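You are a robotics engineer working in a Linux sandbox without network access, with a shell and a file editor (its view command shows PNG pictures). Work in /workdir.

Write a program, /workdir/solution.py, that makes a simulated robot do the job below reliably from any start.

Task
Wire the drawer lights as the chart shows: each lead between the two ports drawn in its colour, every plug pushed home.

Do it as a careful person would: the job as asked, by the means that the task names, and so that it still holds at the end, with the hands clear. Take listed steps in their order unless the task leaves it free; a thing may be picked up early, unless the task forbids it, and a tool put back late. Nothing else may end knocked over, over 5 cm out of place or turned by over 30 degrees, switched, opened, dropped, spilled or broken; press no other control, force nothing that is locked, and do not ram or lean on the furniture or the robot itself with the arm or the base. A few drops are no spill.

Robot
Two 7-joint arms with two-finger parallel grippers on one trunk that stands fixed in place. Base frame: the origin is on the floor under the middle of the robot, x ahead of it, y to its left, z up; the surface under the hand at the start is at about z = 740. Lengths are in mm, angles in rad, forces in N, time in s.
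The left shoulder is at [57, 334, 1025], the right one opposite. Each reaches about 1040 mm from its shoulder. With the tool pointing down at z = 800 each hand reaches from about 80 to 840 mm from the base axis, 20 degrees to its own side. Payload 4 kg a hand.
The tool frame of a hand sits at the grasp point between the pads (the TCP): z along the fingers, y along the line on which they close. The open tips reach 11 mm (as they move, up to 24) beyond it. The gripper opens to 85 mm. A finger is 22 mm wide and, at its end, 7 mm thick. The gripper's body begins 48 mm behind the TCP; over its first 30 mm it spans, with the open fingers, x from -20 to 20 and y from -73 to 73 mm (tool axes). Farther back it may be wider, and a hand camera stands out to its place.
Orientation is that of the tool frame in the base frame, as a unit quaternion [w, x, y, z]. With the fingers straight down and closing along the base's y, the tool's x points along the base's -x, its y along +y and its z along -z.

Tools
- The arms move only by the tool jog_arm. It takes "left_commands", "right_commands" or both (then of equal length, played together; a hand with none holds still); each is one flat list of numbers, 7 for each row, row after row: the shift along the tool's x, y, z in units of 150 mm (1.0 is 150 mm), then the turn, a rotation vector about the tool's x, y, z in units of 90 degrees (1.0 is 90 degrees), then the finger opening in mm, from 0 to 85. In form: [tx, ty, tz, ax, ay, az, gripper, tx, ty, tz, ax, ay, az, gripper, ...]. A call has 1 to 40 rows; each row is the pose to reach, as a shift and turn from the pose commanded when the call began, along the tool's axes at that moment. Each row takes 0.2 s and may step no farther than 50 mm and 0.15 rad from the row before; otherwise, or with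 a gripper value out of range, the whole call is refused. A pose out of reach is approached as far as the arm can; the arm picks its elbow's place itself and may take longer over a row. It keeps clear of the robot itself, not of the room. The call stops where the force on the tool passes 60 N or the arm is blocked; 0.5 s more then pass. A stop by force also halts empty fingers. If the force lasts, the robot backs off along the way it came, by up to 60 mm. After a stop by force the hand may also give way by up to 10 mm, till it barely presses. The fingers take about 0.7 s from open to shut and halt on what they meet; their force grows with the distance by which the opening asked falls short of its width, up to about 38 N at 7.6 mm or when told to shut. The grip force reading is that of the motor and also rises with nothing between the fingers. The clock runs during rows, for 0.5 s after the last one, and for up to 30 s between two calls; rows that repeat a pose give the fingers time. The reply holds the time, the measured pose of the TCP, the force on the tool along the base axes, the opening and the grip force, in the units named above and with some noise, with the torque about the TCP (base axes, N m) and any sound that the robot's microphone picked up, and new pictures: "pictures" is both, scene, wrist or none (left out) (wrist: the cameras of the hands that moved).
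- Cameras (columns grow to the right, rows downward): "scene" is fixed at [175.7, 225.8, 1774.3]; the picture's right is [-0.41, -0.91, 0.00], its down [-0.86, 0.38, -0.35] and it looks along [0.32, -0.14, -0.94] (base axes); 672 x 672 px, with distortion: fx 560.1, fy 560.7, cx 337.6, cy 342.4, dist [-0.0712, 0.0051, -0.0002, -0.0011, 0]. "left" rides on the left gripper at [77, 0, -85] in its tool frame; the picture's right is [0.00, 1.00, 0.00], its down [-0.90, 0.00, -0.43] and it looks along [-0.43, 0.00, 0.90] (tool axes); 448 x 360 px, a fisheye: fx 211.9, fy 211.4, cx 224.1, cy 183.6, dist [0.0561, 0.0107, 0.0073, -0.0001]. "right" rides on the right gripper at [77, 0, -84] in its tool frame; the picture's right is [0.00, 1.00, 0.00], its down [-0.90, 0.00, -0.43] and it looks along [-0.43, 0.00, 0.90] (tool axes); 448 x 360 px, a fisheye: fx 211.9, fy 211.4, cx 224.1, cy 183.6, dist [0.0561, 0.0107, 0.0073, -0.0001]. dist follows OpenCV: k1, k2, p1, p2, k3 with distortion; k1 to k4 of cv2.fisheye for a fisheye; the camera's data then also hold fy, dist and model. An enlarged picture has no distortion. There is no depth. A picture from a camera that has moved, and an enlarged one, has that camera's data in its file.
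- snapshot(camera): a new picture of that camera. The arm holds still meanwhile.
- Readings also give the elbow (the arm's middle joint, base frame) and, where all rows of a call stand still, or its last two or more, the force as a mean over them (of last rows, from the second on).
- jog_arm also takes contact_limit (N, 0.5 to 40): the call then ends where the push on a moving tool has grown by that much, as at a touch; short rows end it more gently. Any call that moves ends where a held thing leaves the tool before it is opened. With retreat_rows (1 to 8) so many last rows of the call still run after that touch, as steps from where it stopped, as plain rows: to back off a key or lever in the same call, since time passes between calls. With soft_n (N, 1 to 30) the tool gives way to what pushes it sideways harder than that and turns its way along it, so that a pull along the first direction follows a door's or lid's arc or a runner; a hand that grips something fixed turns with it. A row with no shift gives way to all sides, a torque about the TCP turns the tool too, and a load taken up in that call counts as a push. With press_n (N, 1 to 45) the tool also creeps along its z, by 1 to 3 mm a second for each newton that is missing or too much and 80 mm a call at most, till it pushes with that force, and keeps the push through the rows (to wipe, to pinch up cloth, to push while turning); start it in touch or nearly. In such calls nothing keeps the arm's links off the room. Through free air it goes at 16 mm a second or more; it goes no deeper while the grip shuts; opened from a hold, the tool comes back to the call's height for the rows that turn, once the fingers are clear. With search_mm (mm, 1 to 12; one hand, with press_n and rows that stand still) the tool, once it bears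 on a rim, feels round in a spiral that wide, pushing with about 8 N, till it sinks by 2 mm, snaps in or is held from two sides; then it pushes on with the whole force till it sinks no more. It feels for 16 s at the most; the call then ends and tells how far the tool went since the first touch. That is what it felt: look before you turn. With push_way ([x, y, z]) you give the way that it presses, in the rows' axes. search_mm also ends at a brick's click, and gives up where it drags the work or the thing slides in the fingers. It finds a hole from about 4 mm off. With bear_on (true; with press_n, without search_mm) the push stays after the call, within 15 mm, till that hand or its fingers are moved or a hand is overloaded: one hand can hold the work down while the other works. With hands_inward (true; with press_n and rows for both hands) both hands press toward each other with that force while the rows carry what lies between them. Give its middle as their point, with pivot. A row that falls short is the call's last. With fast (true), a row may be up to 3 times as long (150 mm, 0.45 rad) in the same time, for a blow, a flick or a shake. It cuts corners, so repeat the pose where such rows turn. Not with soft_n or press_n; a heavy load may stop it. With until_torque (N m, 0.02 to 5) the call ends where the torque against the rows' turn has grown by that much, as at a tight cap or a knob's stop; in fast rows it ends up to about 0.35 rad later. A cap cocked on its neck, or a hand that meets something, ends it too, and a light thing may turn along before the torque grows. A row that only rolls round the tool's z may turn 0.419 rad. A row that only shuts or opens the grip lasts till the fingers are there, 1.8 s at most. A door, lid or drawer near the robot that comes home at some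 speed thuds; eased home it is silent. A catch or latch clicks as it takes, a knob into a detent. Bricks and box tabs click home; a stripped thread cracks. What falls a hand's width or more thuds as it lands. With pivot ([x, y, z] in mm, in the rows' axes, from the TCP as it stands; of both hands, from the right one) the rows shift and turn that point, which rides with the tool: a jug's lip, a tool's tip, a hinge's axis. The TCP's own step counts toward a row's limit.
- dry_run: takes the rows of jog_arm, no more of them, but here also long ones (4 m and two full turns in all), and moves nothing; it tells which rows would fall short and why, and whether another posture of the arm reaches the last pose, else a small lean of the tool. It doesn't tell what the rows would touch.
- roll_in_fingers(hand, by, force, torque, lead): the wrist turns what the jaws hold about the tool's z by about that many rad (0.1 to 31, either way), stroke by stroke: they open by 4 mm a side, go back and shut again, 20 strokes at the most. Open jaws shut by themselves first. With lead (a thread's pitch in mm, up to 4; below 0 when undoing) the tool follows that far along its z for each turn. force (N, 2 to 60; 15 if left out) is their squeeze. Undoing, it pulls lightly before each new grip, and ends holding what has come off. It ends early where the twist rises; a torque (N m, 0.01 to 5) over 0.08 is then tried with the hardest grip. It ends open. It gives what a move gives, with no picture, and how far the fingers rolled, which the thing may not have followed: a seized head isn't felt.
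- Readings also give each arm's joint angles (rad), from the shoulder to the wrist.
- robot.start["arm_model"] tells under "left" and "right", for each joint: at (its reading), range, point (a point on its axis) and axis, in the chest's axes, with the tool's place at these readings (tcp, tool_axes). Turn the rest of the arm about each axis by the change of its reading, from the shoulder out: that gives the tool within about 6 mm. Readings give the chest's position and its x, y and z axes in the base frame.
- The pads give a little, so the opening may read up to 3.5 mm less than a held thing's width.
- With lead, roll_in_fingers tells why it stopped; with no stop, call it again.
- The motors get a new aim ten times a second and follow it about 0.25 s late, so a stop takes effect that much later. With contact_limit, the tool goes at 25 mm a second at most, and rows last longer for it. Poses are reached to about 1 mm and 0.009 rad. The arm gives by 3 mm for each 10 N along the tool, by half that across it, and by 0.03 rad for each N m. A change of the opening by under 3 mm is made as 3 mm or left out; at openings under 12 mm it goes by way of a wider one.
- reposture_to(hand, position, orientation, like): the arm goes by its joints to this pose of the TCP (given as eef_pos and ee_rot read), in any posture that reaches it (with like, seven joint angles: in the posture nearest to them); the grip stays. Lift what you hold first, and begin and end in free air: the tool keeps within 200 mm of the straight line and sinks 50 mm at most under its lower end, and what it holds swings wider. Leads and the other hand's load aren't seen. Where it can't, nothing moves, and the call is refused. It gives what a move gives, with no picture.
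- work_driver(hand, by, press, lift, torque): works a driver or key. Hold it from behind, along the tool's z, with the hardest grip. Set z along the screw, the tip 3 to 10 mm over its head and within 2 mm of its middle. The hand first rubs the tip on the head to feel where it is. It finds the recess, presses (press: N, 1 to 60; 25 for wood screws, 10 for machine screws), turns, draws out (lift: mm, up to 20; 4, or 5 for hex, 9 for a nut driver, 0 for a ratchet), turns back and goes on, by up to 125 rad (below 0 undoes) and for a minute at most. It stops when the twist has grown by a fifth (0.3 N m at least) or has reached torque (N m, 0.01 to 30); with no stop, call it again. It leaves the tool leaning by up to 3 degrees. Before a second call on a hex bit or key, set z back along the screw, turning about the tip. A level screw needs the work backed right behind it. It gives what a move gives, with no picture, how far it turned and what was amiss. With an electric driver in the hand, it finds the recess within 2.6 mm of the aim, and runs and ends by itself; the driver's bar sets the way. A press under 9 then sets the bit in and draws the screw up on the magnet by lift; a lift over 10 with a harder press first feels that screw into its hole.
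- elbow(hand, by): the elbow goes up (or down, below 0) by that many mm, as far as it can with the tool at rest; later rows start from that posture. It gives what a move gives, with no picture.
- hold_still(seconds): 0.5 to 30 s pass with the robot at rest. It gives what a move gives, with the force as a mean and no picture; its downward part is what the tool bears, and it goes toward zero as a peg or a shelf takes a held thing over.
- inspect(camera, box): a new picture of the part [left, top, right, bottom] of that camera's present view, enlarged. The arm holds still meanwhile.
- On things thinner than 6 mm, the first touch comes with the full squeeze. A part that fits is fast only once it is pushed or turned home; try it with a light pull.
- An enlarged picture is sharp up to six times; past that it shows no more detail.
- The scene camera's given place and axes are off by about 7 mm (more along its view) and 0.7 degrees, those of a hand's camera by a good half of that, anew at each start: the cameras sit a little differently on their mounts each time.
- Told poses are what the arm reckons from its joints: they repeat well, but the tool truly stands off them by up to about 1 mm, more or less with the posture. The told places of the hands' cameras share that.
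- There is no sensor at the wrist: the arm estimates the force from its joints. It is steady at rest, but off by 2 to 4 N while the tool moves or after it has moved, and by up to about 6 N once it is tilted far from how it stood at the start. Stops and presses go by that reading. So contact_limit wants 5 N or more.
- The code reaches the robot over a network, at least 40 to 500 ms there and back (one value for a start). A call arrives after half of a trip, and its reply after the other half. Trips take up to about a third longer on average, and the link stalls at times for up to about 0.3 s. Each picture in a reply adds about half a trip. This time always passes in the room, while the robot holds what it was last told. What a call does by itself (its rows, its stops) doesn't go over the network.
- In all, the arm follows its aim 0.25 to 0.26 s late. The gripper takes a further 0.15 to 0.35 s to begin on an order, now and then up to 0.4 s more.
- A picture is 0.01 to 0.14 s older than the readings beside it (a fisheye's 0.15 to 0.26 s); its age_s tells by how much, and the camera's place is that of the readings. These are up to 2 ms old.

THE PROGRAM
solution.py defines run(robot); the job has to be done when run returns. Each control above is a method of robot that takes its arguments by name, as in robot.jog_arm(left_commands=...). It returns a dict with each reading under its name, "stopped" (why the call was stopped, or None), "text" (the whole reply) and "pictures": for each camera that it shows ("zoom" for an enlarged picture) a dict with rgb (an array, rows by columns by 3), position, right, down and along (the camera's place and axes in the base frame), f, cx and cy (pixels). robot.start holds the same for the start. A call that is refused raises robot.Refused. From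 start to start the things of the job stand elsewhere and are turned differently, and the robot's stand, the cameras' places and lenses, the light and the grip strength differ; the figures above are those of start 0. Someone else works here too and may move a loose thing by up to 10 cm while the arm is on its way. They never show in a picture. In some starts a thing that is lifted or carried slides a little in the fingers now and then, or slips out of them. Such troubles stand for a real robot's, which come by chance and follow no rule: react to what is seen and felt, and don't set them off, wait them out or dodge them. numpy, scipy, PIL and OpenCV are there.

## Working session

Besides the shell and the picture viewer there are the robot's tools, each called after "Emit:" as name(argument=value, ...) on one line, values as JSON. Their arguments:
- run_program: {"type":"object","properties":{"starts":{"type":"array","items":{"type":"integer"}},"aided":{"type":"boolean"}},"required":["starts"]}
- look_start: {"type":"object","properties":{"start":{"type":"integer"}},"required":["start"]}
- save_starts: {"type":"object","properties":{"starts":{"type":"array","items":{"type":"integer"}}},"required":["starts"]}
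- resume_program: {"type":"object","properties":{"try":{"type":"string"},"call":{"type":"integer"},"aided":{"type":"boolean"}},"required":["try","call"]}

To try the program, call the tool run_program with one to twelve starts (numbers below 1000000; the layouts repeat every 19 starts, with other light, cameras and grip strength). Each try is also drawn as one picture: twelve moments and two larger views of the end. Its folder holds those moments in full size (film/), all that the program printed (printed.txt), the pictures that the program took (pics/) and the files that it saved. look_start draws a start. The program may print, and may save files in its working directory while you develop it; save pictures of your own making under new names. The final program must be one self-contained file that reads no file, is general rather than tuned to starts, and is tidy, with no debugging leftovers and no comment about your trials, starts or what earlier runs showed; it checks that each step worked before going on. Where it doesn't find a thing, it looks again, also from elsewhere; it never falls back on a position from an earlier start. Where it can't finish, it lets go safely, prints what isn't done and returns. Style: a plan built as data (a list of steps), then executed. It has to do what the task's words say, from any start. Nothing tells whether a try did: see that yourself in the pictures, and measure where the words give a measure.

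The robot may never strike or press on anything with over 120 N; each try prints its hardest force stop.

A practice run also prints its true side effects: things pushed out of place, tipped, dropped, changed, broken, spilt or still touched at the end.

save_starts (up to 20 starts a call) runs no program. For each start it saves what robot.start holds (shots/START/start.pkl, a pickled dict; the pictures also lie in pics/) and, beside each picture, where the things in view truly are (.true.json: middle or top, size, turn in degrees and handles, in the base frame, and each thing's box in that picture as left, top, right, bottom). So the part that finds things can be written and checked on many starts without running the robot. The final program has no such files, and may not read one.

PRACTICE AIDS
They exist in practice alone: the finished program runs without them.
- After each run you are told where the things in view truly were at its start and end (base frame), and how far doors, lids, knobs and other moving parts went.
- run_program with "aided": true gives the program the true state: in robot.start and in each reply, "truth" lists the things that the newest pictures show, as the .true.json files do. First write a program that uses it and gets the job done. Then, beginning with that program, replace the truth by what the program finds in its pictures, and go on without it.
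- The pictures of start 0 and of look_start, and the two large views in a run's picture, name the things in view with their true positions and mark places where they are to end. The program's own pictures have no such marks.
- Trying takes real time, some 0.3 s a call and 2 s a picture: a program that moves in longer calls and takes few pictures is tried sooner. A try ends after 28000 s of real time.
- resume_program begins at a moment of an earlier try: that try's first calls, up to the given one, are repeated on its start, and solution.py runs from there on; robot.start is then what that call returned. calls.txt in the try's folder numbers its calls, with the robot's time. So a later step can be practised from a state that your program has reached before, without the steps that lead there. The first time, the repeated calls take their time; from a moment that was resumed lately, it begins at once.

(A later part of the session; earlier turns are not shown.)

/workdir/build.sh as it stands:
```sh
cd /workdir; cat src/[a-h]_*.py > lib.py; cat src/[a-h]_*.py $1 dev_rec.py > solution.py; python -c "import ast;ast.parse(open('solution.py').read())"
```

```bash
cd /workdir && cat src/a_head.py src/f_hand.py
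```

```text
"""Wire the drawer lights as the chart shows.

The hand cameras are calibrated on the ports of the rail, the chart is read, and a plan (a list of
steps) is made from it.  For each lead, the loose leads that it would trap are put aside.  It is then
hoisted clear of the others by one plug and let down before its ports.  Each of its plugs is measured
in the fingers, aimed at its port, pushed home and checked.  At the end every port is checked again.

Lengths are in mm, forces in N and angles in degrees.
"""
import contextlib
import functools
import itertools
from collections import Counter, namedtuple

import cv2
import numpy as np
from scipy import ndimage
from scipy.optimize import least_squares
from scipy.spatial import KDTree
from scipy.spatial.transform import Rotation

UP = np.array([0.0, 0.0, 1.0])
TABLE_Z = 740.0
PORT_HEIGHT = 34.0                    # of the ports over the table
RING_RADIUS = 7.7                     # a port is a dark hole in a pale ring
BOARD_EDGE, TABLE_DEPTH = 10.0, 335.0    # how far before the ports the rail's board and the table end
TABLE_END = 185.0                     # the table goes on at least this far beyond the outer ports
LOOP = 195.0                          # a wired lead hangs over the table up to this far before the ports
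BARREL, PIN_TIP, TAIL_END = 13.1, 21.6, -23.6    # a plug, along its axis from the middle of its barrel
BARREL_RADIUS = 6.35
LEG = 186.0                           # from either plug of a lead to the bend in its middle
PINCH = 14.0                          # the opening with which the fingers go round a cable


class Trouble(Exception):
    """A step did not work; it may be tried again."""


# ---------------------------------------------------------------- geometry

def unit(v):
    return v / np.linalg.norm(v, axis=-1, keepdims=True)


def wrap(angle):
    return (angle + 180.0) % 360.0 - 180.0


def heading(yaw, rise=0.0):
    """The direction that is turned left from x by yaw and climbs by rise."""
    yaw, rise = np.radians([yaw, rise])
    return np.array([np.cos(yaw) * np.cos(rise), np.sin(yaw) * np.cos(rise), np.sin(rise)])


def yaw_of(v):
    return float(np.degrees(np.arctan2(v[1], v[0])))


def rise_of(v):
    return float(np.degrees(np.arctan2(v[2], np.hypot(v[0], v[1]))))


def count_near(points, others, distance):
    """How many of the points lie within that distance of one of the others."""
    return int(np.sum(KDTree(others).query(points)[0] < distance)) if len(points) and len(others) else 0


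@functools.lru_cache(maxsize=4096)
def tool_axes(yaw, pitch, roll):
    return Rotation.from_euler("ZXY", [yaw, roll, -pitch], degrees=True).as_matrix() @ np.diag([-1.0, 1.0, -1.0])


class Pose(namedtuple("Pose", "at yaw pitch roll", defaults=(0.0, 0.0, 0.0))):
    """A pose of the tool.  With no angles the fingers point down and the camera looks along x;
    pitch swings the fingertips forward, roll swings them to the left."""

    @property
    def axes(self):
        return tool_axes(self.yaw, self.pitch, self.roll)

    def shifted(self, by):
        return self._replace(at=self.at + by)

    def at_height(self, z):
        return self._replace(at=np.array([self.at[0], self.at[1], z]))

    def toward(self, other, part):
        return Pose(*(a + part * (b - a) for a, b in zip(self, other)))

    def putting(self, point, where):
        """The same orientation, placed so that a point of the tool frame lies at where."""
        return self._replace(at=np.asarray(where, float) - self.axes @ point)


def read_pose(position, quaternion):
    w, x, y, z = quaternion
    axes = Rotation.from_quat([x, y, z, w]).as_matrix() @ np.diag([-1.0, 1.0, -1.0])
    yaw, roll, pitch = Rotation.from_matrix(axes).as_euler("ZXY", degrees=True)
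    return Pose(np.array(position, float), yaw, -pitch, roll)


class View:
    """An enlarged picture and its pinhole camera, corrected by the error of the camera's mount."""

    def __init__(self, picture, mount):
        self.picture = picture
        self.rgb = picture["rgb"]
        told = np.array([picture["right"], picture["down"], picture["along"]], float).T
        self.at = np.array(picture["position"], float) + told @ mount[:3]
        self.axes = told @ Rotation.from_rotvec(mount[3:], degrees=True).as_matrix()
        self.f = picture["f"]
        self.middle = np.array([picture["cx"], picture["cy"]]) - 0.5

    def project(self, points):
        local = (points - self.at) @ self.axes
        return self.middle + self.f * local[..., :2] / np.maximum(local[..., 2:], 1e-3)

    def rays(self, pixels):
        flat = (np.asarray(pixels, float) - self.middle) / self.f
        return unit(np.concatenate([flat, np.ones_like(flat[..., :1])], axis=-1) @ self.axes.T)

    def on_plane(self, pixels, point, normal):
        rays = self.rays(pixels)
        return self.at + rays * (((point - self.at) @ normal) / (rays @ normal))[..., None]

    def sees(self, points):
        pixels = self.project(points)
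        return np.all((pixels >= 0) & (pixels <= np.array(self.rgb.shape[1::-1]) - 1), axis=-1)

    def sees_past_fingers(self, points):
        local = (points - self.at) @ self.axes
        return self.sees(points) & (local[..., 1] < 0.09 * local[..., 2])

    def sample(self, image, points):
        """The values of an image of this view at a two-dimensional array of points in space."""
        pixels = self.project(points).astype(np.float32)
        return cv2.remap(image, pixels[..., 0], pixels[..., 1], cv2.INTER_LINEAR,
                         borderMode=cv2.BORDER_REPLICATE)


# ---------------------------------------------------------------- handling one plug

FINGERTIP = 24.0          # how far the nearly shut fingers reach beyond the TCP
FINGERTIPS = np.array([0.0, 0.0, FINGERTIP])
NARROW = 20.0             # the opening with which the fingers go round a plug
EMPTY = 0.7               # shut fingers that read less than this hold nothing
GRIP_BACK = 3.0           # the fingers take the barrel this far behind its middle
LIFT = 80.0               # heights of the TCP over the table: at which a picked plug is measured,
CARRY = 130.0             # at which it passes over the wired leads,
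STANDING = 230.0          # at which a lead that is held by its bend stands on the table,
LANDING = 320.0           # at which one that is held by a plug does,
HOIST = 450.0             # and at which the whole lead hangs clear
SNAG = 12.0               # a pull that shows that a lead is caught
PIN = PIN_TIP - BARREL
GIVE = 0.55               # mm by which the arm gives for each N of a push
PUSHES = ((14.0, -5.0), (20.0, 1.2), (27.0, 1.5), (34.0, 3.0), (42.0, 3.0))    # force, least depth of the pin for it
AIMS = ((0, 1), (0, 2.8), (0, -0.8), (0, -2.6), (0, 4.6), (1.5, 1), (-1.5, 1))    # left of and over the hole

Grasp = namedtuple("Grasp", "arm yaw pitch roll")    # roll: the lean that the hand needs at the port


def grasp_pose(plug, grasp, table, clearance=1.3):
    """The pose that takes a plug from above, the fingertips this far over the table."""
    pose = Pose(None, grasp.yaw + wrap(2.0 * (plug.yaw - grasp.yaw)) / 2.0, grasp.pitch)
    corner = 11.0 * np.sin(np.radians(abs(grasp.pitch)))
    tip_z = max(table + clearance + corner, plug.at[2] - 6.0)
    spot = plug.at - GRIP_BACK * heading(plug.yaw)
    return pose.putting(FINGERTIPS, np.array([spot[0], spot[1], tip_z]))


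def measure_loose(grasp, guess, rail):
    """Look at a loose plug from above, from two places.  Returns it and a map of its surroundings."""
    arm = grasp.arm
    above = grasp_pose(guess, grasp, rail.table).shifted(100.0 * UP)
    sides = [above.shifted(way * heading(guess.yaw + 90.0)) for way in (55.0, -55.0)]
    arm.travel(min(sides, key=lambda pose: arm.overreach(pose) + 0.01 * abs(pose.at[1] - arm.shoulder[1] / 2.0)),
               grip=NARROW)
    first = arm.look_at(guess.at, 62.0)
    flat = TableMap(first, rail, guess.at, guess.yaw, 70, 70)
    found = [plug for plug, _ in find_plugs(flat, guess.colour, 0.8)
             if np.linalg.norm(plug.at - guess.at) < 25.0 and abs(wrap(plug.yaw - guess.yaw)) < 35.0]
    if not found:
        raise Trouble(f"no {guess.colour} plug lies where it was seen")
    plug = min(found, key=lambda plug: np.linalg.norm(plug.at - guess.at))
    plug, quality = fit_plug(plug, [first], [0.02, 0.02, 20.0, 0.02, 10.0])
    print('  first', plug.at.round(1), round(plug.yaw, 1), round(quality, 2), 'guess', guess.at.round(), round(guess.yaw))  # dev
    if quality < 0.4:
        raise Trouble(f"the {guess.colour} plug does not lie as it seemed")
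    arm.move(grasp_pose(plug, grasp, rail.table).shifted(52.0 * UP))
    second = arm.look_at(plug.at, 36.0)
    plug, quality = fit_plug(plug, [first, second], [0.02, 0.02, 0.1, 0.02, 0.2])
    print('  plug', plug.at.round(1), round(plug.yaw, 1), round(rise_of(plug.axis), 1), round(quality, 2), np.round(flat.clutter(plug)), 'over table', round(plug.at[2] - rail.table - BARREL_RADIUS, 1))  # dev
    if plug.at[2] - rail.table - BARREL_RADIUS < 2.2 and abs(rise_of(plug.axis)) < 3.5:
        resting = Plug(plug.colour, np.array([*plug.at[:2], rail.table + BARREL_RADIUS]), heading(plug.yaw))
        plug, quality = fit_plug(resting, [second], [0.02, 0.02, 1000.0, 0.02, 1000.0])
    if quality < 0.45 or not -2.0 < plug.at[2] - rail.table - BARREL_RADIUS < 35.0:
        raise Trouble(f"the {guess.colour} plug could not be measured")
    return plug, TableMap(first, rail, plug.at, plug.yaw, 70, 70)


def landing_place(flat, plug, rail):
    """How far ahead of their grip the fingers should come down, to comb a cable off the barrel."""
    ahead, aside = flat.near(plug)
    cables = flat.cables_round(plug)

    def cost(shift):
        under = np.abs(ahead + GRIP_BACK - shift) < 13.0
        cramped = rail.cramps(plug.at + (shift + 12.0 * (shift < 0.0) - GRIP_BACK) * plug.axis, plug.yaw)
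        return (3.0 * cables[under & (aside < 10.0)].sum() + cables[under & (aside < 19.0)].sum()
                + 0.5 * abs(shift) + 30.0 * (shift < 0.0) + 1000.0 * cramped)

    return min(np.arange(-45.0, 40.0, 3.0), key=cost)


def pick(grasp, guess, rail):
    """Take a plug from the table and lift it.  Returns the plug in the frame of the tool."""
    arm = grasp.arm
    plug, flat = measure_loose(grasp, guess, rail)
    over, beside = flat.clutter(plug)
    pose = grasp_pose(plug, grasp, rail.table, 1.3 if beside < 12.0 else 4.3)
    forward = heading(plug.yaw)
    crowded = over > 8.0 or beside > (50.0 if plug.colour == "black" else 150.0)
    shift = landing_place(flat, plug, rail) if crowded else 0.0
    print('  grasp z', pose.at[2].round(1), 'shift', shift)  # dev
    landing = pose.shifted(shift * forward)
    arm.settle(landing.shifted(44.0 * UP), FINGERTIPS)
    arm.move(landing.shifted(16.0 * UP), step=5.0, contact_limit=9.0)
    arm.move(landing, step=3.0, contact_limit=9.0)
    if shift:
        arm.move(*([pose.shifted(12.0 * forward)] if shift < 0.0 else []), pose, step=4.0, contact_limit=9.0)
    held = plug.into(arm.pose)
    opening = arm.set_grip(0.0)
    print('  opening', opening, 'held', held.at.round(1), held.axis.round(3), (arm.pose.at - pose.at).round(1))  # dev
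    if not grips_barrel(arm):
        arm.set_grip(NARROW + 4.0)
        raise Trouble(f"the fingers shut to {opening:.0f} mm, not on the {plug.colour} plug alone")
    held = Plug(plug.colour, held.at * [1.0, 0.0, 1.0], unit(held.axis * [1.0, 0.0, 1.0]))
    back = pose.shifted(2.0 * UP - (15.0 if over > 8.0 or rail.before(plug.tip) < 45.0 else 0.0) * forward)
    arm.move(back, back.at_height(rail.table + LIFT), step=5.0, contact_limit=SNAG)
    return measure_held(arm, held, arm.look_at(held.out_of(arm.pose).at, 36.0))


def grips_barrel(arm):
    return abs(arm.reading("opening") - 2.0 * BARREL_RADIUS) < 1.8


def pinch_cable(grasp, guess, rail):
    """Take a cable where the fingers find room.  Seen from straight above, its height does not matter."""
    arm = grasp.arm
    arm.travel(arm.leaning(Pose(None, grasp.yaw).putting(arm.camera_at, guess.at + 200.0 * UP)), grip=PINCH)
    flat = TableMap(arm.look_at(guess.at, 55.0), rail, guess.at, guess.yaw, 45, 45)
    holds = [hold._replace(at=hold.at + aside * heading(hold.yaw + 90.0))
             for hold in flat.cable_places(guess.colour) for aside in range(-3, 4)
             if np.linalg.norm(hold.at - guess.at) < 20.0 and abs(hold.axis @ guess.axis) > 0.7]
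    if not holds:
        raise Trouble(f"no {guess.colour} cable runs where it was seen")
    hold = min(holds, key=lambda hold: flat.underfoot(hold) + 0.5 * np.linalg.norm(hold.at - guess.at))
    pose = grasp_pose(hold._replace(at=hold.at + GRIP_BACK * hold.axis), grasp, rail.table, 0.8)
    arm.settle(pose.shifted(50.0 * UP), FINGERTIPS)
    arm.move(pose.shifted(16.0 * UP), step=5.0, contact_limit=9.0)
    arm.feel_along([pose, pose], 9.0, step=3.0)
    print('  pinch', hold.at.round(), round(hold.yaw), 'underfoot', round(flat.underfoot(hold)), (arm.pose.at - pose.at).round(1), arm.reading('contact_force'), arm.reading('opening'))  # dev
    if arm.set_grip(0.0) < EMPTY:
        raise Trouble(f"the fingers missed the {hold.colour} cable")
    print('  opening', arm.reading('opening'))  # dev


def measure_held(arm, held, view):
    """The plug in the frame of the tool, as this picture shows it."""
    plug, quality = fit_plug(held.out_of(arm.pose), [view], [0.3, 0.3, 4.0, 2.0, 10.0], flanks=False)
    now = plug.into(arm.pose)
    print('  in hand', now.at.round(1), now.axis.round(3), 'tip', now.tip.round(1), round(quality, 2), arm.reading('opening'))  # dev
    if not grips_barrel(arm):
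        raise Trouble(f"the {held.colour} plug has slipped out of the fingers")
    if quality < 0.3 or np.linalg.norm((now.tip - held.tip)[[0, 2]]) > 3.0:
        raise Trouble(f"the {held.colour} plug has shifted in the fingers")
    return now


def level_pose(held, yaw, roll):
    """The orientation in which the held plug lies level and points along yaw."""
    return Pose(None, yaw, float(np.degrees(np.arcsin(held.axis[2]))), roll)


def aim_at_port(arm, held, port, pose, rail):
    """Hold the plug before the port and look at both.  Returns the plug and the port as seen."""
    arm.move(pose.putting(held.tip, port - 12.0 * rail.inward), step=5.0, contact_limit=SNAG)
    view = arm.look_at(port - 25.0 * rail.inward, 42.0)
    held = measure_held(arm, held, view)
    grey = cv2.GaussianBlur(view.rgb.astype(np.float32).mean(axis=2), (0, 0), 0.8)
    hole = hole_middle(view, grey, port, rail.inward)
    print('  hole off', (hole - port).round(2), port_likeness(view, grey, hole[None], rail.inward).round(2))  # dev
    return held, hole if np.linalg.norm(hole - port) < 2.5 else port


class Push:
    """A held plug that is pushed straight at a hole.  The arm's own give sets the force."""

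    def __init__(self, arm, held, hole, pose, rail):
        self.arm, self.held, self.hole, self.pose, self.inward = arm, held, hole, pose, rail.inward
        arm.heard = ""

    @property
    def tip(self):
        return self.held.out_of(self.arm.pose).tip

    @property
    def depth(self):
        return (self.tip - self.hole) @ self.inward

    def pose_at(self, depth):
        return self.pose.putting(self.held.tip, self.hole + depth * self.inward)

    def go_to(self, depth, step):
        goal = self.pose_at(depth)
        self.arm.jog(self.arm.rows_through([goal], step) + [goal])

    def press(self, force):
        self.go_to(max(self.depth, 1.5) + GIVE * force, 2.0)
        print('  push', force, 'tip', (self.tip - self.hole).round(1), self.arm.reading('contact_force'), np.round(self.arm.pose[1:], 1), self.arm.heard, self.arm.reply['clock'])  # dev

    def drive(self):
        """Push ever harder, as long as the pin is in its hole, till the plug snaps in, and then
        press it on to the bottom.  Tells whether it snapped in."""
        for force, least in PUSHES:
            if self.depth > least:
                self.press(force)
                if "snap" in self.arm.heard:
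                    self.press(force + 3.0)
                    return True
        return False

    def let_go(self):
        """Take the force off the plug, open the fingers and rise."""
        arm = self.arm
        self.go_to(self.depth, 4.0)
        print('  eased', (self.tip - self.hole).round(1), arm.reading('contact_force'))  # dev
        arm.set_grip(NARROW + 2.0)
        arm.move(arm.aim.shifted(-50.0 * arm.aim.axes[:, 2]), step=10.0, contact_limit=SNAG)


def insert(grasp, held, port, rail):
    """Bring the held plug down before its port, push it home and let it go.  The pin slides in best
    from a little above the hole's middle; if it sticks on the rim, it is aimed anew."""
    arm = grasp.arm
    for left, up in AIMS:
        held, hole = aim_at_port(arm, held, port, level_pose(held, rail.yaw, grasp.roll), rail)
        push = Push(arm, held, hole + left * rail.leftward + up * UP, level_pose(held, rail.yaw, grasp.roll), rail)
        arm.settle(push.pose_at(-3.0), held.tip, step=4.0, contact_limit=SNAG)
        if push.drive():
            return push.let_go()
        push.go_to(-6.0, 3.0)
    raise Trouble(f"the {held.colour} plug did not go into its port")


def gap_at_port(arm, colour, port, rail):
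    """How far a picture shows the plug to stand out of its port; None if it shows no such plug."""
    home = Plug(colour, port - BARREL * rail.inward, rail.inward)
    view = arm.look_at(home.at, 36.0)
    fits = [fit_plug(home._replace(at=home.at - out * rail.inward), [view], [0.02, 0.5, 30.0, 5.0, 30.0])
            for out in (0.0, 4.0)]
    plug, quality = max(fits, key=lambda fit: fit[1])
    print('  home?', colour, (plug.at - home.at).round(1), round(quality, 2))  # dev
    return (home.at - plug.at) @ rail.inward if quality > 0.45 else None


def take_in_port(arm, colour, port, gap, roll, rail):
    """Shut the fingers where a plug stands in its port, ready to push or to pull it."""
    held = Plug(colour, np.array([-GRIP_BACK - 2.0, 0.0, FINGERTIP - 8.0]), np.array([-1.0, 0.0, 0.0]))
    push = Push(arm, held, port, Pose(None, rail.yaw, 0.0, roll), rail)
    pose = push.pose_at(PIN - gap)
    arm.travel(pose.shifted(-50.0 * pose.axes[:, 2]), grip=NARROW + 2.0)
    arm.move(pose, step=4.0, contact_limit=9.0)
    arm.set_grip(0.0)
    return push


def rise_clear(arm):
    """Open the fingers and lift them off the work.  Where a cable clings to them, open wide and give way to it."""
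    for opening in (NARROW + 4.0, 85.0, 40.0, 85.0):
        arm.set_grip(opening)
        if arm.feel_along([arm.aim.at_height(TABLE_Z + 240.0)], 9.0):
            return
        pull = np.array(arm.reading("contact_force")) * [1.0, 1.0, 0.0]
        arm.feel_along([arm.aim.shifted(25.0 * unit(pull + 0.5 * heading(0.0)))], 9.0)


def lay_down(arm, rail):
    """Lower what the fingers hold to the table and let it go."""
    arm.feel_along([Pose(arm.aim.at, arm.aim.yaw).at_height(rail.table + FINGERTIP + 16.0)], 9.0)
    arm.feel_along([arm.aim.at_height(rail.table + FINGERTIP + 4.0)], 6.0, step=4.0)
    print('  laid down', arm.pose.at.round(), round(arm.pose.yaw))  # dev
    rise_clear(arm)
```

```bash
cd /workdir && cat src/g_moves.py src/e_plugs.py
```

```text
# ---------------------------------------------------------------- choosing a move

LEASH = 290.0             # a plug may lie this far from the port in which its lead is plugged
PATIENCE = 2              # what has failed so often is tried in another way
HANG = 70.0               # the free plug of a hoisted lead hangs this far behind the held one
# A lead that is let down comes to lie in a U.  Points of it: ahead of and beside the held plug, and their weight.
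U_SHAPE = np.array([(0, 0, 1.5), (0, 55, 1.5), (-70, 0, 0.4), (-70, 55, 0.4), (-140, 0, 0.3), (-140, 50, 0.3),
                    (-200, 25, 0.3)])
USUAL_TIP = np.array([-PIN_TIP - GRIP_BACK, 0.0, FINGERTIP - 4.0])    # of a held plug, in the frame of the tool

# A move takes a plug, or a place on its cable, along a way: to the port of that number, or else to a clear place.
Move = namedtuple("Move", "cost target by_cable grasp way number")


def pose_at_port(arm, tip, pitch, port, rail):
    """The most upright pose in which the arm puts that point of its tool into the port, or None."""
    poses = (Pose(None, rail.yaw, pitch, -arm.side * roll).putting(tip, port + PIN * rail.inward)
             for roll in (0.0, 8.0, 16.0, 24.0))
    return next((pose for pose in poses if not arm.overreach(pose)), None)


class Planner:
    """Finds the moves for one lead.  A lead that is loose at both ends is hoisted clear of the others
    and let down from above, so that it always comes to lie on top and never hooks into them."""

    def __init__(self, scene, colour):
        self.scene, self.rail, self.colour = scene, scene.rail, colour
        self.anchors = self.rail.anchors_of(colour)
        self.covers = [other for other in scene.order if other != colour
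                       and (self.rail.anchors_of(other) or scene.order.index(other) < scene.order.index(colour))]
        others = [points for name, points in scene.cables.items() if name != colour]
        others += [np.tile(plug.at, (100, 1)) for plug in scene.loose if plug.colour != colour]
        counts = np.histogram2d(*self.cells(np.vstack(others)), bins=(np.arange(120), np.arange(400)))[0]
        self.crowd = 2.0 * ndimage.gaussian_filter(counts, 4.0)    # about 1 on a single cable

    def cells(self, points):
        return np.array([self.rail.before(points) + 100.0, self.rail.along(points) + 1000.0]) / 5.0

    def crowding(self, points):
        return 10.0 * ndimage.map_coordinates(self.crowd, self.cells(points) - 0.5, order=1)

    def plug_cost(self, points):
        """How bad these places are for a plug that is to be taken again."""
        rail = self.rail
        failed = sum(np.linalg.norm(points - plug.at, axis=-1) < 50.0 for plug in self.scene.failures)
        return (40.0 * rail.covered(points, self.covers) + 12.0 * rail.covered(points, self.covers, 30.0)
                + rail.outside(points, 55.0) + 8.0 * failed)

    def takers(self, numbers):
        """The arms that reach one of these ports."""
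        return [arm for arm in self.scene.arms
                if any(pose_at_port(arm, USUAL_TIP, 0.0, self.rail.ports[n].at, self.rail) for n in numbers)]

    def reach_cost(self, arms, spot):
        pose = Pose(spot).at_height(self.rail.table + FINGERTIP)
        return min((0.5 * arm.overreach(pose) for arm in arms), default=0.0)

    def high(self, arm, pose, height=HOIST):
        return arm.leaning(pose.at_height(self.rail.table + height))

    def hoist(self, arm, pose):
        """The way up from a pose, till the lead hangs clear over the middle of the table."""
        rail, before = self.rail, self.rail.before(pose.at)
        drawn = pose.shifted((before - np.clip(before, 130.0, 200.0)) * rail.inward)
        return [pose.at_height(max(pose.at[2], rail.table + CARRY)), self.high(arm, drawn)]

    def landings(self, arm, number):
        """Poses from which to let a lead down on its way to a port, so that its other plug lands on bare table
        toward the second port.  Gives the best with a wide and with a narrow landing, each with its cost."""
        rail, port = self.rail, self.rail.ports[number].at
        second, = (n for n in rail.numbers_of(self.colour) if n != number)
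        takers, way = self.takers([second]), np.sign(number - second)
        for asides in (range(130, 241, 15), range(40, 130, 15)):
            options = []
            for before, aside in itertools.product(range(130, 281, 15), asides):
                spot = rail.place(before, rail.along(port) + way * aside, BARREL_RADIUS)
                over = self.high(arm, Pose(spot + HANG * rail.inward, rail.yaw))
                if 210.0 < np.hypot(before, aside) < LEASH:
                    options.append((self.crowding(spot[None])[0] + self.plug_cost(spot) + 0.06 * abs(aside - 170.0)
                                    + 0.15 * np.hypot(over.pitch, over.roll) + arm.overreach(over)
                                    + self.reach_cost(takers, spot), over))
            yield min(options, key=lambda option: option[0])

    def berths(self, arm, side, turns):
        """Poses in which to lay a hoisted lead down where it is in no other's way: the best for each turn, with its
        cost.  Side tells whether its other plug lies to the left."""
        rail = self.rail
        spots, takers = rail.grid(80, 290), self.takers(rail.numbers_of(self.colour))
        reach = np.array([self.reach_cost(takers, spot) + 2.0 * self.reach_cost([arm], spot)
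                          + 0.5 * arm.overreach(self.high(arm, Pose(spot))) for spot in spots])
        for turn in turns:
            yaw = rail.yaw + turn
            lead = spots[:, None] + U_SHAPE[:, :2] @ np.array([heading(yaw), side * heading(yaw + 90.0)])
            cost = (reach + self.crowding(lead) @ U_SHAPE[:, 2] + self.plug_cost(lead[:, :2]).sum(axis=1)
                    + rail.outside(lead, 15.0).sum(axis=1) + 0.1 * abs(turn)
                    + 0.02 * np.abs(rail.along(spots) - np.mean(rail.span_of(self.colour))))
            yield cost.min(), Pose(spots[cost.argmin()], yaw)

    def clear_spot(self, arm):
        """A place on bare table for the free plug of a lead that is plugged in, and its cost."""
        rail, spots = self.rail, self.rail.grid(110, 280)
        free = [n for n in rail.numbers_of(self.colour) if n not in rail.wired]
        way, takers = np.sign(np.mean(rail.span_of(self.colour)) - rail.along(self.anchors[0])), self.takers(free)
        cost = (self.crowding(spots) + self.plug_cost(spots)
                + 0.5 * np.maximum(np.linalg.norm(spots - self.anchors[0], axis=1) - LEASH + 25.0, 0.0)
                + 0.08 * np.abs(way * rail.along(spots - self.anchors[0]) - 150.0)
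                + [self.reach_cost(takers, spot) + self.reach_cost([arm], spot) for spot in spots])
        return cost.min(), Pose(spots[cost.argmin()], rail.yaw + 60.0 * way)

    def ways_aside(self, arm, start, side=0.0, turns=(0.0, 45.0, -45.0)):
        """Ways from a pose to a clear place for what is held there, each with its cost."""
        rail = self.rail
        if self.anchors:
            back = start.shifted(-max(0.0, 70.0 - rail.before(start.at)) * rail.inward)
            cost, spot = self.clear_spot(arm)
            yield cost, [back] + [pose.at_height(rail.table + CARRY) for pose in (back, spot)]
            return
        for cost, berth in self.berths(arm, side, turns):
            yield cost, [*self.hoist(arm, start), self.high(arm, berth), berth.at_height(rail.table + LIFT)]

    def grasps(self, target, turns=(0.0, 360.0, -360.0), pitches=(0.0, 6.0, 12.0, -6.0, -12.0)):
        """The grasps that reach something on the table, each with its cost and pose."""
        for arm, pitch, turn in itertools.product(self.scene.arms, pitches, turns):
            grasp = Grasp(arm, target.yaw + turn, pitch, 0.0)
            low = grasp_pose(target, grasp, self.rail.table)
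            if abs(grasp.yaw) < 215.0 and not arm.overreach(low) and arm.overreach(low.shifted(100.0 * UP)) < 15.0:
                twist = max(abs(grasp.yaw) - 70.0, 0.0)
                yield 0.8 * abs(pitch) + 0.1 * twist - 0.005 * arm.side * low.at[1], grasp, low

    def side_of(self, plug):
        """1 if the rest of its lead lies to the left of a plug, else -1."""
        others = [other.at for other in self.scene.loose
                  if other.colour == self.colour and 15.0 < np.linalg.norm(other.at - plug.at) < 120.0]
        rest = np.vstack([plug.at, *(others or [self.scene.cables[self.colour]])]) - plug.at
        return 1.0 if np.mean(rest[np.linalg.norm(rest, axis=1) < 200.0] @ heading(plug.yaw + 90.0)) > 0.0 else -1.0

    def wirings(self, plug):
        """The moves that take a plug to a free port of its colour, if possible without crossing its lead."""
        rail, numbers = self.rail, self.rail.numbers_of(self.colour)
        landings = functools.cache(lambda arm, number: list(self.landings(arm, number)))
        for number, (cost, grasp, low) in itertools.product(set(numbers) - rail.wired, self.grasps(plug)):
            arm = grasp.arm
            end = pose_at_port(arm, plug.into(low).tip, grasp.pitch, rail.ports[number].at, rail)
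            if end is None:
                continue
            cost += 0.3 * abs(end.roll) - 0.005 * arm.side * end.at[1]
            grasp = grasp._replace(roll=end.roll)
            arrival = end.shifted(-35.0 * rail.inward).at_height(rail.table + CARRY)
            if self.anchors:
                yield Move(cost, plug, False, grasp, [low.at_height(rail.table + CARRY), arrival], number)
                continue
            cost += 60.0 * ((self.side_of(plug) > 0.0) == (number == numbers[0]))
            for extra, over in landings(arm, number):
                way = [*self.hoist(arm, low), over, self.high(arm, over, LANDING), arrival]
                yield Move(cost + extra, plug, False, grasp, way, number)

    def removals(self, plug):
        """The moves that take a plug to a clear place."""
        for arm in self.scene.arms:
            for cost, grasp, low in [option for option in self.grasps(plug) if option[1].arm is arm][:2]:
                for extra, way in self.ways_aside(arm, low, self.side_of(plug), np.arange(-135.0, 136.0, 45.0)):
                    yield Move(cost + extra, plug, False, grasp, way, None)

    def holds(self, flat, remoteness):
        """The best grasps of the cable, each with its cost, its place on the cable and its pose."""
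        def hindrance(hold):
            return (0.3 * flat.underfoot(hold) + remoteness(hold.at) + 30.0 * self.scene.failed_at(hold)
                    + 200.0 * self.rail.cramps(hold.at, hold.yaw))

        for hold in sorted(flat.cable_places(self.colour), key=hindrance)[:3]:
            for cost, grasp, low in self.grasps(hold, (0.0, 180.0, -180.0, -360.0), (0.0, 12.0, -12.0)):
                yield hindrance(hold) + cost, hold, grasp, low

    def pinches(self, flat, plugs):
        """The moves that draw the lead by its cable to a clear place.  The cable is taken near a free end."""
        tails = [plug.at + TAIL_END * plug.axis for plug in plugs]

        def remoteness(point):
            return (0.3 * min((np.linalg.norm(point - tail) for tail in tails), default=0.0)
                    + sum(0.5 * max(150.0 - np.linalg.norm(point - anchor), 0.0) for anchor in self.anchors))

        for cost, hold, grasp, low in self.holds(flat, remoteness):
            for extra, way in self.ways_aside(grasp.arm, low, turns=[0.0]):
                way = [grasp.arm.leaning(pose._replace(yaw=low.yaw)) for pose in way]
                yield Move(cost + extra, hold, True, grasp, way, None)

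    def lifts(self, flat):
        """The moves that lift the lead by its bend, set it down on its plugs in a clear place and lay it over."""
        rail, bend = self.rail, self.scene.bend_of(self.colour)
        legs = np.mean([plug.at for plug in self.scene.loose if plug.colour == self.colour], axis=0) - bend
        berths = functools.cache(lambda arm: list(self.berths(arm, 1.0, (0.0, 45.0, -45.0))))
        for cost, hold, grasp, low in self.holds(flat, lambda point: 0.6 * np.linalg.norm(point - bend)):
            arm = grasp.arm
            top = self.hoist(arm, low.shifted(0.5 * legs))[-1]
            for extra, berth in berths(arm):
                foot = Pose(berth.at + 25.0 * heading(berth.yaw + 90.0), low.yaw + wrap(berth.yaw - yaw_of(legs)))
                over, end = (foot.shifted(-back * heading(berth.yaw)) for back in (0.3 * LEG, LEG))
                way = [low.at_height(rail.table + LIFT), self.high(arm, top, STANDING), top, self.high(arm, over),
                       self.high(arm, over, STANDING), end.at_height(rail.table + LIFT)]
                yield Move(cost + extra + 0.1 * max(abs(foot.yaw) - 70.0, 0.0), hold, True, grasp, way, None)

    def partings(self):
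        """The moves that part the lead from one that is hooked into it.  If either is lifted by its bend,
        the other slides off its two straight legs."""
        scene, colour = self.scene, self.colour
        if scene.hooks[colour] >= 2 * PATIENCE or not any(scene.hooked(colour, other, LEG) for other in scene.order):
            return []
        flat = scene.look_over(self.rail.along(scene.bend_of(colour)))
        others = [other for other in scene.order if scene.hooked(colour, other, 50.0)]
        scene.hooks[colour] += len(others)
        return [move for other in others for lead in (colour, other) for move in Planner(scene, lead).lifts(flat)]

    def choose(self, wiring):
        """The best move that an arm can make: to a port if that is wanted, else to a clear place by
        the plug, else by the cable.  Before all these comes parting the lead from one that is hooked into it."""
        scene, rail = self.scene, self.rail
        plugs, flat = scene.find(self.colour)
        doubts = [(plug, 25.0 * scene.failed_at(plug) + 40.0 * min(over, 20.0) / 20.0 + 0.1 * min(beside, 200.0))
                  for plug, (over, beside) in zip(plugs, map(flat.clutter, plugs))
                  if scene.failed_at(plug) < PATIENCE and not rail.cramps(plug.at - GRIP_BACK * plug.axis, plug.yaw)]

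        def by_plug(moves):
            return (move._replace(cost=move.cost + doubt) for plug, doubt in doubts for move in moves(plug))

        beyond = {}
        for moves in (self.partings(), by_plug(self.wirings) if wiring else [], by_plug(self.removals),
                      self.pinches(flat, plugs)):
            for move in sorted(moves, key=lambda move: move.cost)[:12]:
                arm = scene.use(move.grasp.arm)
                down = move.way[-1].at_height(rail.table + PORT_HEIGHT + FINGERTIP)
                if arm.can_reach(*arm.route(grasp_pose(move.target, move.grasp, rail.table)), *move.way, down):
                    return move
                beyond[tuple(move.target.at)] = move.target
        scene.failures += beyond.values()
        raise Trouble(f"the {self.colour} lead cannot be taken")

# ---------------------------------------------------------------- plugs in pictures


class Plug(namedtuple("Plug", "colour at axis")):
    """The middle of a plug's barrel and the way its pin points."""

    @property
    def tip(self):
        return self.at + PIN_TIP * self.axis

    @property
    def yaw(self):
        return yaw_of(self.axis)

    def into(self, pose):
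        """The plug in the frame of the tool."""
        return self._replace(at=(self.at - pose.at) @ pose.axes, axis=self.axis @ pose.axes)

    def out_of(self, pose):
        """A plug given in the frame of the tool, in the base frame."""
        return self._replace(at=pose.at + pose.axes @ self.at, axis=pose.axes @ self.axis)


class TableMap:
    """A picture laid flat on the table at 1 mm a pixel: rows run along yaw, columns to its left."""

    def __init__(self, view, rail, middle, yaw, length, width):
        self.view, self.yaw = view, yaw
        ahead, aside = np.mgrid[-length:length + 1, -width:width + 1].astype(float)
        self.points = middle + ahead[..., None] * heading(yaw) + aside[..., None] * heading(yaw + 90.0)
        shrink = view.f / np.linalg.norm(middle - view.at)
        image = cv2.GaussianBlur(balanced(view.rgb), (0, 0), max(0.3, 0.3 * shrink))
        self.seen = view.sees_past_fingers(self.points)
        bare = self.seen & (rail.outside(self.points) <= 0.0)
        flat = np.where(bare[..., None], view.sample(image, self.points), np.float32(1.0))
        self.shares = {colour: share.astype(np.float32) for colour, share in colour_shares(flat, 31).items()}

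    def holds(self, points):
        """Whether each of these points lies in the seen part of the map."""
        offset = points - self.points[0, 0]
        cells = [offset @ heading(self.yaw + turn) for turn in (0.0, 90.0)]
        return ndimage.map_coordinates(self.seen, cells, order=0)

    def shows(self, point):
        return self.holds(point + 24.0 * np.array([heading(turn) for turn in range(0, 360, 45)])).all()

    def seeming_place(self, point):
        """Where a point above the table shows on the map."""
        return self.view.on_plane(self.view.project(point), self.points[0, 0], UP)

    def covered_by(self, colour):
        """Points, 2 mm apart, that a lead covers.  Specks are left out."""
        _, labels, stats, _ = cv2.connectedComponentsWithStats((self.shares[colour] > 0.5).astype(np.uint8))
        solid = (labels > 0) & (stats[labels, cv2.CC_STAT_AREA] >= 50)
        return self.points[::2, ::2][solid[::2, ::2]]

    def cable_places(self, colour):
        """Places at which a cable of this colour runs alone and about straight, with its direction there."""
        share = cv2.GaussianBlur(self.shares[colour], (0, 0), 1.5)
        down, across = np.gradient(share)
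        twice = ndimage.gaussian_filter((down + 1j * across) ** 2, 5.0)
        straight = np.abs(twice) > 0.85 * ndimage.gaussian_filter(down ** 2 + across ** 2, 5.0)
        middle = (share > 0.55) & (share > 0.9 * ndimage.maximum_filter(share, 3))
        thin = cv2.blur(self.shares[colour], (13, 13)) < 0.5
        spots = np.argwhere(straight & middle & thin & ndimage.binary_erosion(self.seen, iterations=16))
        return [Plug(colour, self.points[r, c], heading(self.yaw + 90.0 + np.angle(twice[r, c], deg=True) / 2.0))
                for r, c in spots[np.unique(spots // 8, axis=0, return_index=True)[1]]]

    def near(self, plug):
        """For each pixel, how far it lies ahead of the plug's middle and how far beside its axis."""
        offset = self.points - plug.at
        return offset @ heading(plug.yaw), np.abs(offset @ heading(plug.yaw + 90.0))

    def underfoot(self, hold):
        """The area of cable that the fingers would stand on or catch as well, if they pinched a cable there."""
        ahead, aside = self.near(hold)
        under = (np.abs(ahead) < 12.0) & (aside < PINCH / 2.0 + 8.0)
        return sum(share[under & ((aside > PINCH / 2.0 - 1.0) | (colour != hold.colour))].sum()
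                   for colour, share in self.shares.items())

    def cables_round(self, plug):
        """The share of each pixel that is covered by cables and plugs other than this plug and its shadow."""
        ahead, aside = self.near(plug)
        ends = (ahead > -50.0) & (ahead < PIN_TIP + 2.0) & (aside < 6.0)
        own = {colour: ends | (np.abs(ahead) < BARREL + margin + 1.0) & (aside < BARREL_RADIUS + margin)
               for colour, margin in ((plug.colour, 2.0), ("black", 6.5))}
        return np.max([share * ~own.get(colour, np.False_) for colour, share in self.shares.items()], axis=0)

    def clutter(self, plug):
        """The area of cable that lies over the plug's barrel and the area under the fingers that take it."""
        ahead, aside = self.near(plug)
        cables = self.cables_round(plug)
        over = cables[(ahead > -17.0) & (ahead < 12.0) & (aside < BARREL_RADIUS - 0.5)].sum()
        return float(over), float(cables[(ahead > -17.0) & (ahead < 11.0) & (aside < 19.0)].sum())


def plug_pattern(angle):
    """Weights that answer to a plug on the map which points angle degrees left of the rows' way."""
    rows, columns = np.mgrid[-26:27, -26:27]
    c, s = np.cos(np.radians(angle)), np.sin(np.radians(angle))
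    ahead, aside = rows * c + columns * s, np.abs(columns * c - rows * s)
    zones = ((1.0, (np.abs(ahead) < 12.5) & (aside < 5.5)),
             (-0.3, (np.abs(ahead) < 13.0) & (aside > 8.0) & (aside < 11.0)),
             (0.35, (ahead < -14.0) & (ahead > -24.0) & (aside < 2.6)),
             (-0.15, (ahead < -17.0) & (ahead > -24.0) & (aside > 5.5) & (aside < 8.0)),
             (-0.4, (ahead > 15.5) & (ahead < 22.0) & (aside < 5.5)))
    return sum(weight * zone / zone.sum() for weight, zone in zones).astype(np.float32)


PATTERNS = {angle: plug_pattern(angle) for angle in range(0, 360, 10)}


def find_plugs(flat, colour, least=0.9):
    """The plugs of one colour on a map, the clearest first, each with its score."""
    share = flat.shares[colour]
    thick = cv2.blur(share, (9, 9)) > 0.6
    if not thick.any():
        return []
    rows, columns = np.nonzero(thick)
    window = np.s_[max(rows.min() - 35, 0):rows.max() + 36, max(columns.min() - 35, 0):columns.max() + 36]
    scores = np.array([cv2.filter2D(share[window], -1, pattern, borderType=cv2.BORDER_CONSTANT)
                       for pattern in PATTERNS.values()])
    best = scores.max(axis=0) * ndimage.binary_erosion(flat.seen[window], iterations=16, border_value=1)
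    found = []
    while best.max() > least:
        spot = np.unravel_index(best.argmax(), best.shape)
        axis = heading(flat.yaw + list(PATTERNS)[scores[:, spot[0], spot[1]].argmax()])
        plug = Plug(colour, flat.points[window][spot], axis)
        found.append((plug, float(best.max())))
        offset = flat.points[window] - plug.at
        best[(np.abs(offset @ axis + 6.0) < 30.0) & (np.abs(offset @ np.cross(UP, axis)) < 10.0)] = 0.0
    return found


# Rows (along, radius, normal along, normal outward) on the surface of the barrel and of the tail.
FLANK = [(along, BARREL_RADIUS, 0.0, 1.0) for along in np.arange(-11.0, 11.1, 2.0)]
TAIL = [(along, 2.75 + 0.136 * (along - TAIL_END), -0.135, 0.99) for along in np.arange(-22.5, -15.9, 0.8)]


def plug_outline(plug, eye, flanks=True):
    """Points on a plug's outline as seen from the eye, and the outward normal at each."""
    sight = unit(plug.at - eye)
    aside = unit(np.cross(plug.axis, sight))
    away = np.cross(aside, plug.axis)
    slant = (plug.axis @ sight) / (away @ sight)
    points, normals = [], []
    for along, radius, lean, out in FLANK * flanks + TAIL:
        ray = plug.at + along * plug.axis - eye
        cosine = np.clip((-lean * (plug.axis @ ray) - out * radius) / (out * (away @ ray)), -1.0, 1.0)
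        for side in (-1.0, 1.0):
            radial = cosine * away + side * np.sqrt(1.0 - cosine ** 2) * aside
            points.append(plug.at + along * plug.axis + radius * radial)
            normals.append(lean * plug.axis + out * radial)
    for end, fillet in ((1.0, 1.2), (-1.0, 1.2)):
        half = -np.sign(end * slant)
        for angle in np.radians(np.arange(-66.0, 67.0, 6.0)):
            radial = half * np.cos(angle) * away + np.sin(angle) * aside
            if end < 0.0 and abs(np.sin(angle)) * BARREL_RADIUS < 4.6:
                continue
            rim = plug.at + end * (BARREL - fillet) * plug.axis + (BARREL_RADIUS - fillet) * radial
            ray = unit(rim - eye)
            normal = unit(abs(radial @ ray) * end * plug.axis + abs(plug.axis @ ray) * radial)
            points.append(rim + fillet * normal)
            normals.append(normal)
    return np.array(points), np.array(normals)


def edge_offsets(view, strength, points, normals, reach):
    """How far out along each normal the colour ends, and how sure (0 to 1) that edge is."""
    steps = np.arange(-reach - 0.6, reach + 0.65, 0.1)
    lines = points[:, None] + steps[:, None] * normals[:, None]
    fall = -10.0 * ndimage.gaussian_filter1d(view.sample(strength, lines), 2.0, axis=1, order=1)[:, 6:-6]
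    where = (fall * np.exp(-0.7 * (steps[6:-6] / reach) ** 2)).argmax(axis=1)
    steepness = fall[np.arange(len(points)), where]
    return steps[6:-6][where], np.clip((steepness - 0.05) / 0.12, 0.0, 1.0) * view.sees(points)


def fit_plug(guess, views, stiffness, flanks=True):
    """Fit the plug's outline to its edges in the views.  Stiffness weighs leaving the guess: shifts
    ahead, aside and up, then swings of the pin aside and up (mm at the tip).  Blur may make the
    outline swell in each view.  Returns the plug and the share of its outline that was found."""
    aside = unit(np.cross(UP, guess.axis))
    frame = np.array([guess.axis, aside, np.cross(guess.axis, aside)])
    strengths = [cv2.GaussianBlur(colour_strengths(balanced(v.rgb))[guess.colour], (0, 0), 1.0) for v in views]
    stiffness = np.diag([*stiffness] + [1.0] * len(views))
    state, plug = np.zeros(len(stiffness)), guess
    for reach in (5.0, 4.0, 3.0, 2.0, 1.5, 1.0, 0.7, 0.7):
        slopes, offsets, weights = [], [], []
        for view, strength, swell in zip(views, strengths, np.eye(len(views))):
            points, normals = plug_outline(plug, view.at, flanks)
            offset, sure = edge_offsets(view, strength, points + (swell @ state[5:]) * normals, normals, reach)
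            lever = ((points - plug.at) @ plug.axis / PIN_TIP)[:, None]
            swelling = np.tile(swell, (len(points), 1))
            slopes.append(np.hstack([normals @ frame.T, lever * (normals @ frame[1:].T), swelling]))
            offsets.append(offset)
            weights.append(sure)
        slopes, offsets, weights = np.vstack(slopes), np.concatenate(offsets), np.concatenate(weights)
        change, firm = np.zeros(len(state)), stiffness + np.diag([0.0] * 5 + [300.0 * (reach > 1.0)] * len(views))
        for tolerance in (0.6, 0.25, 0.25, 0.25, 0.25):
            weighted = slopes.T * weights / (1.0 + ((offsets - slopes @ change) / (reach * tolerance)) ** 2)
            change = np.linalg.solve(weighted @ slopes + firm, weighted @ offsets - firm @ state)
        state = state + change
        plug = guess._replace(at=guess.at + state[:3] @ frame, axis=unit(guess.axis + state[3:5] @ frame[1:] / PIN_TIP))
    fit_plug.state, fit_plug.left = state, offsets - slopes @ change  # dev
    return plug, float(np.mean((weights > 0.3) & (np.abs(offsets - slopes @ change) < 0.4)))
```

```bash
cd /workdir && cp -r src src_046 && sh build.sh && echo built
```

```text
built
```

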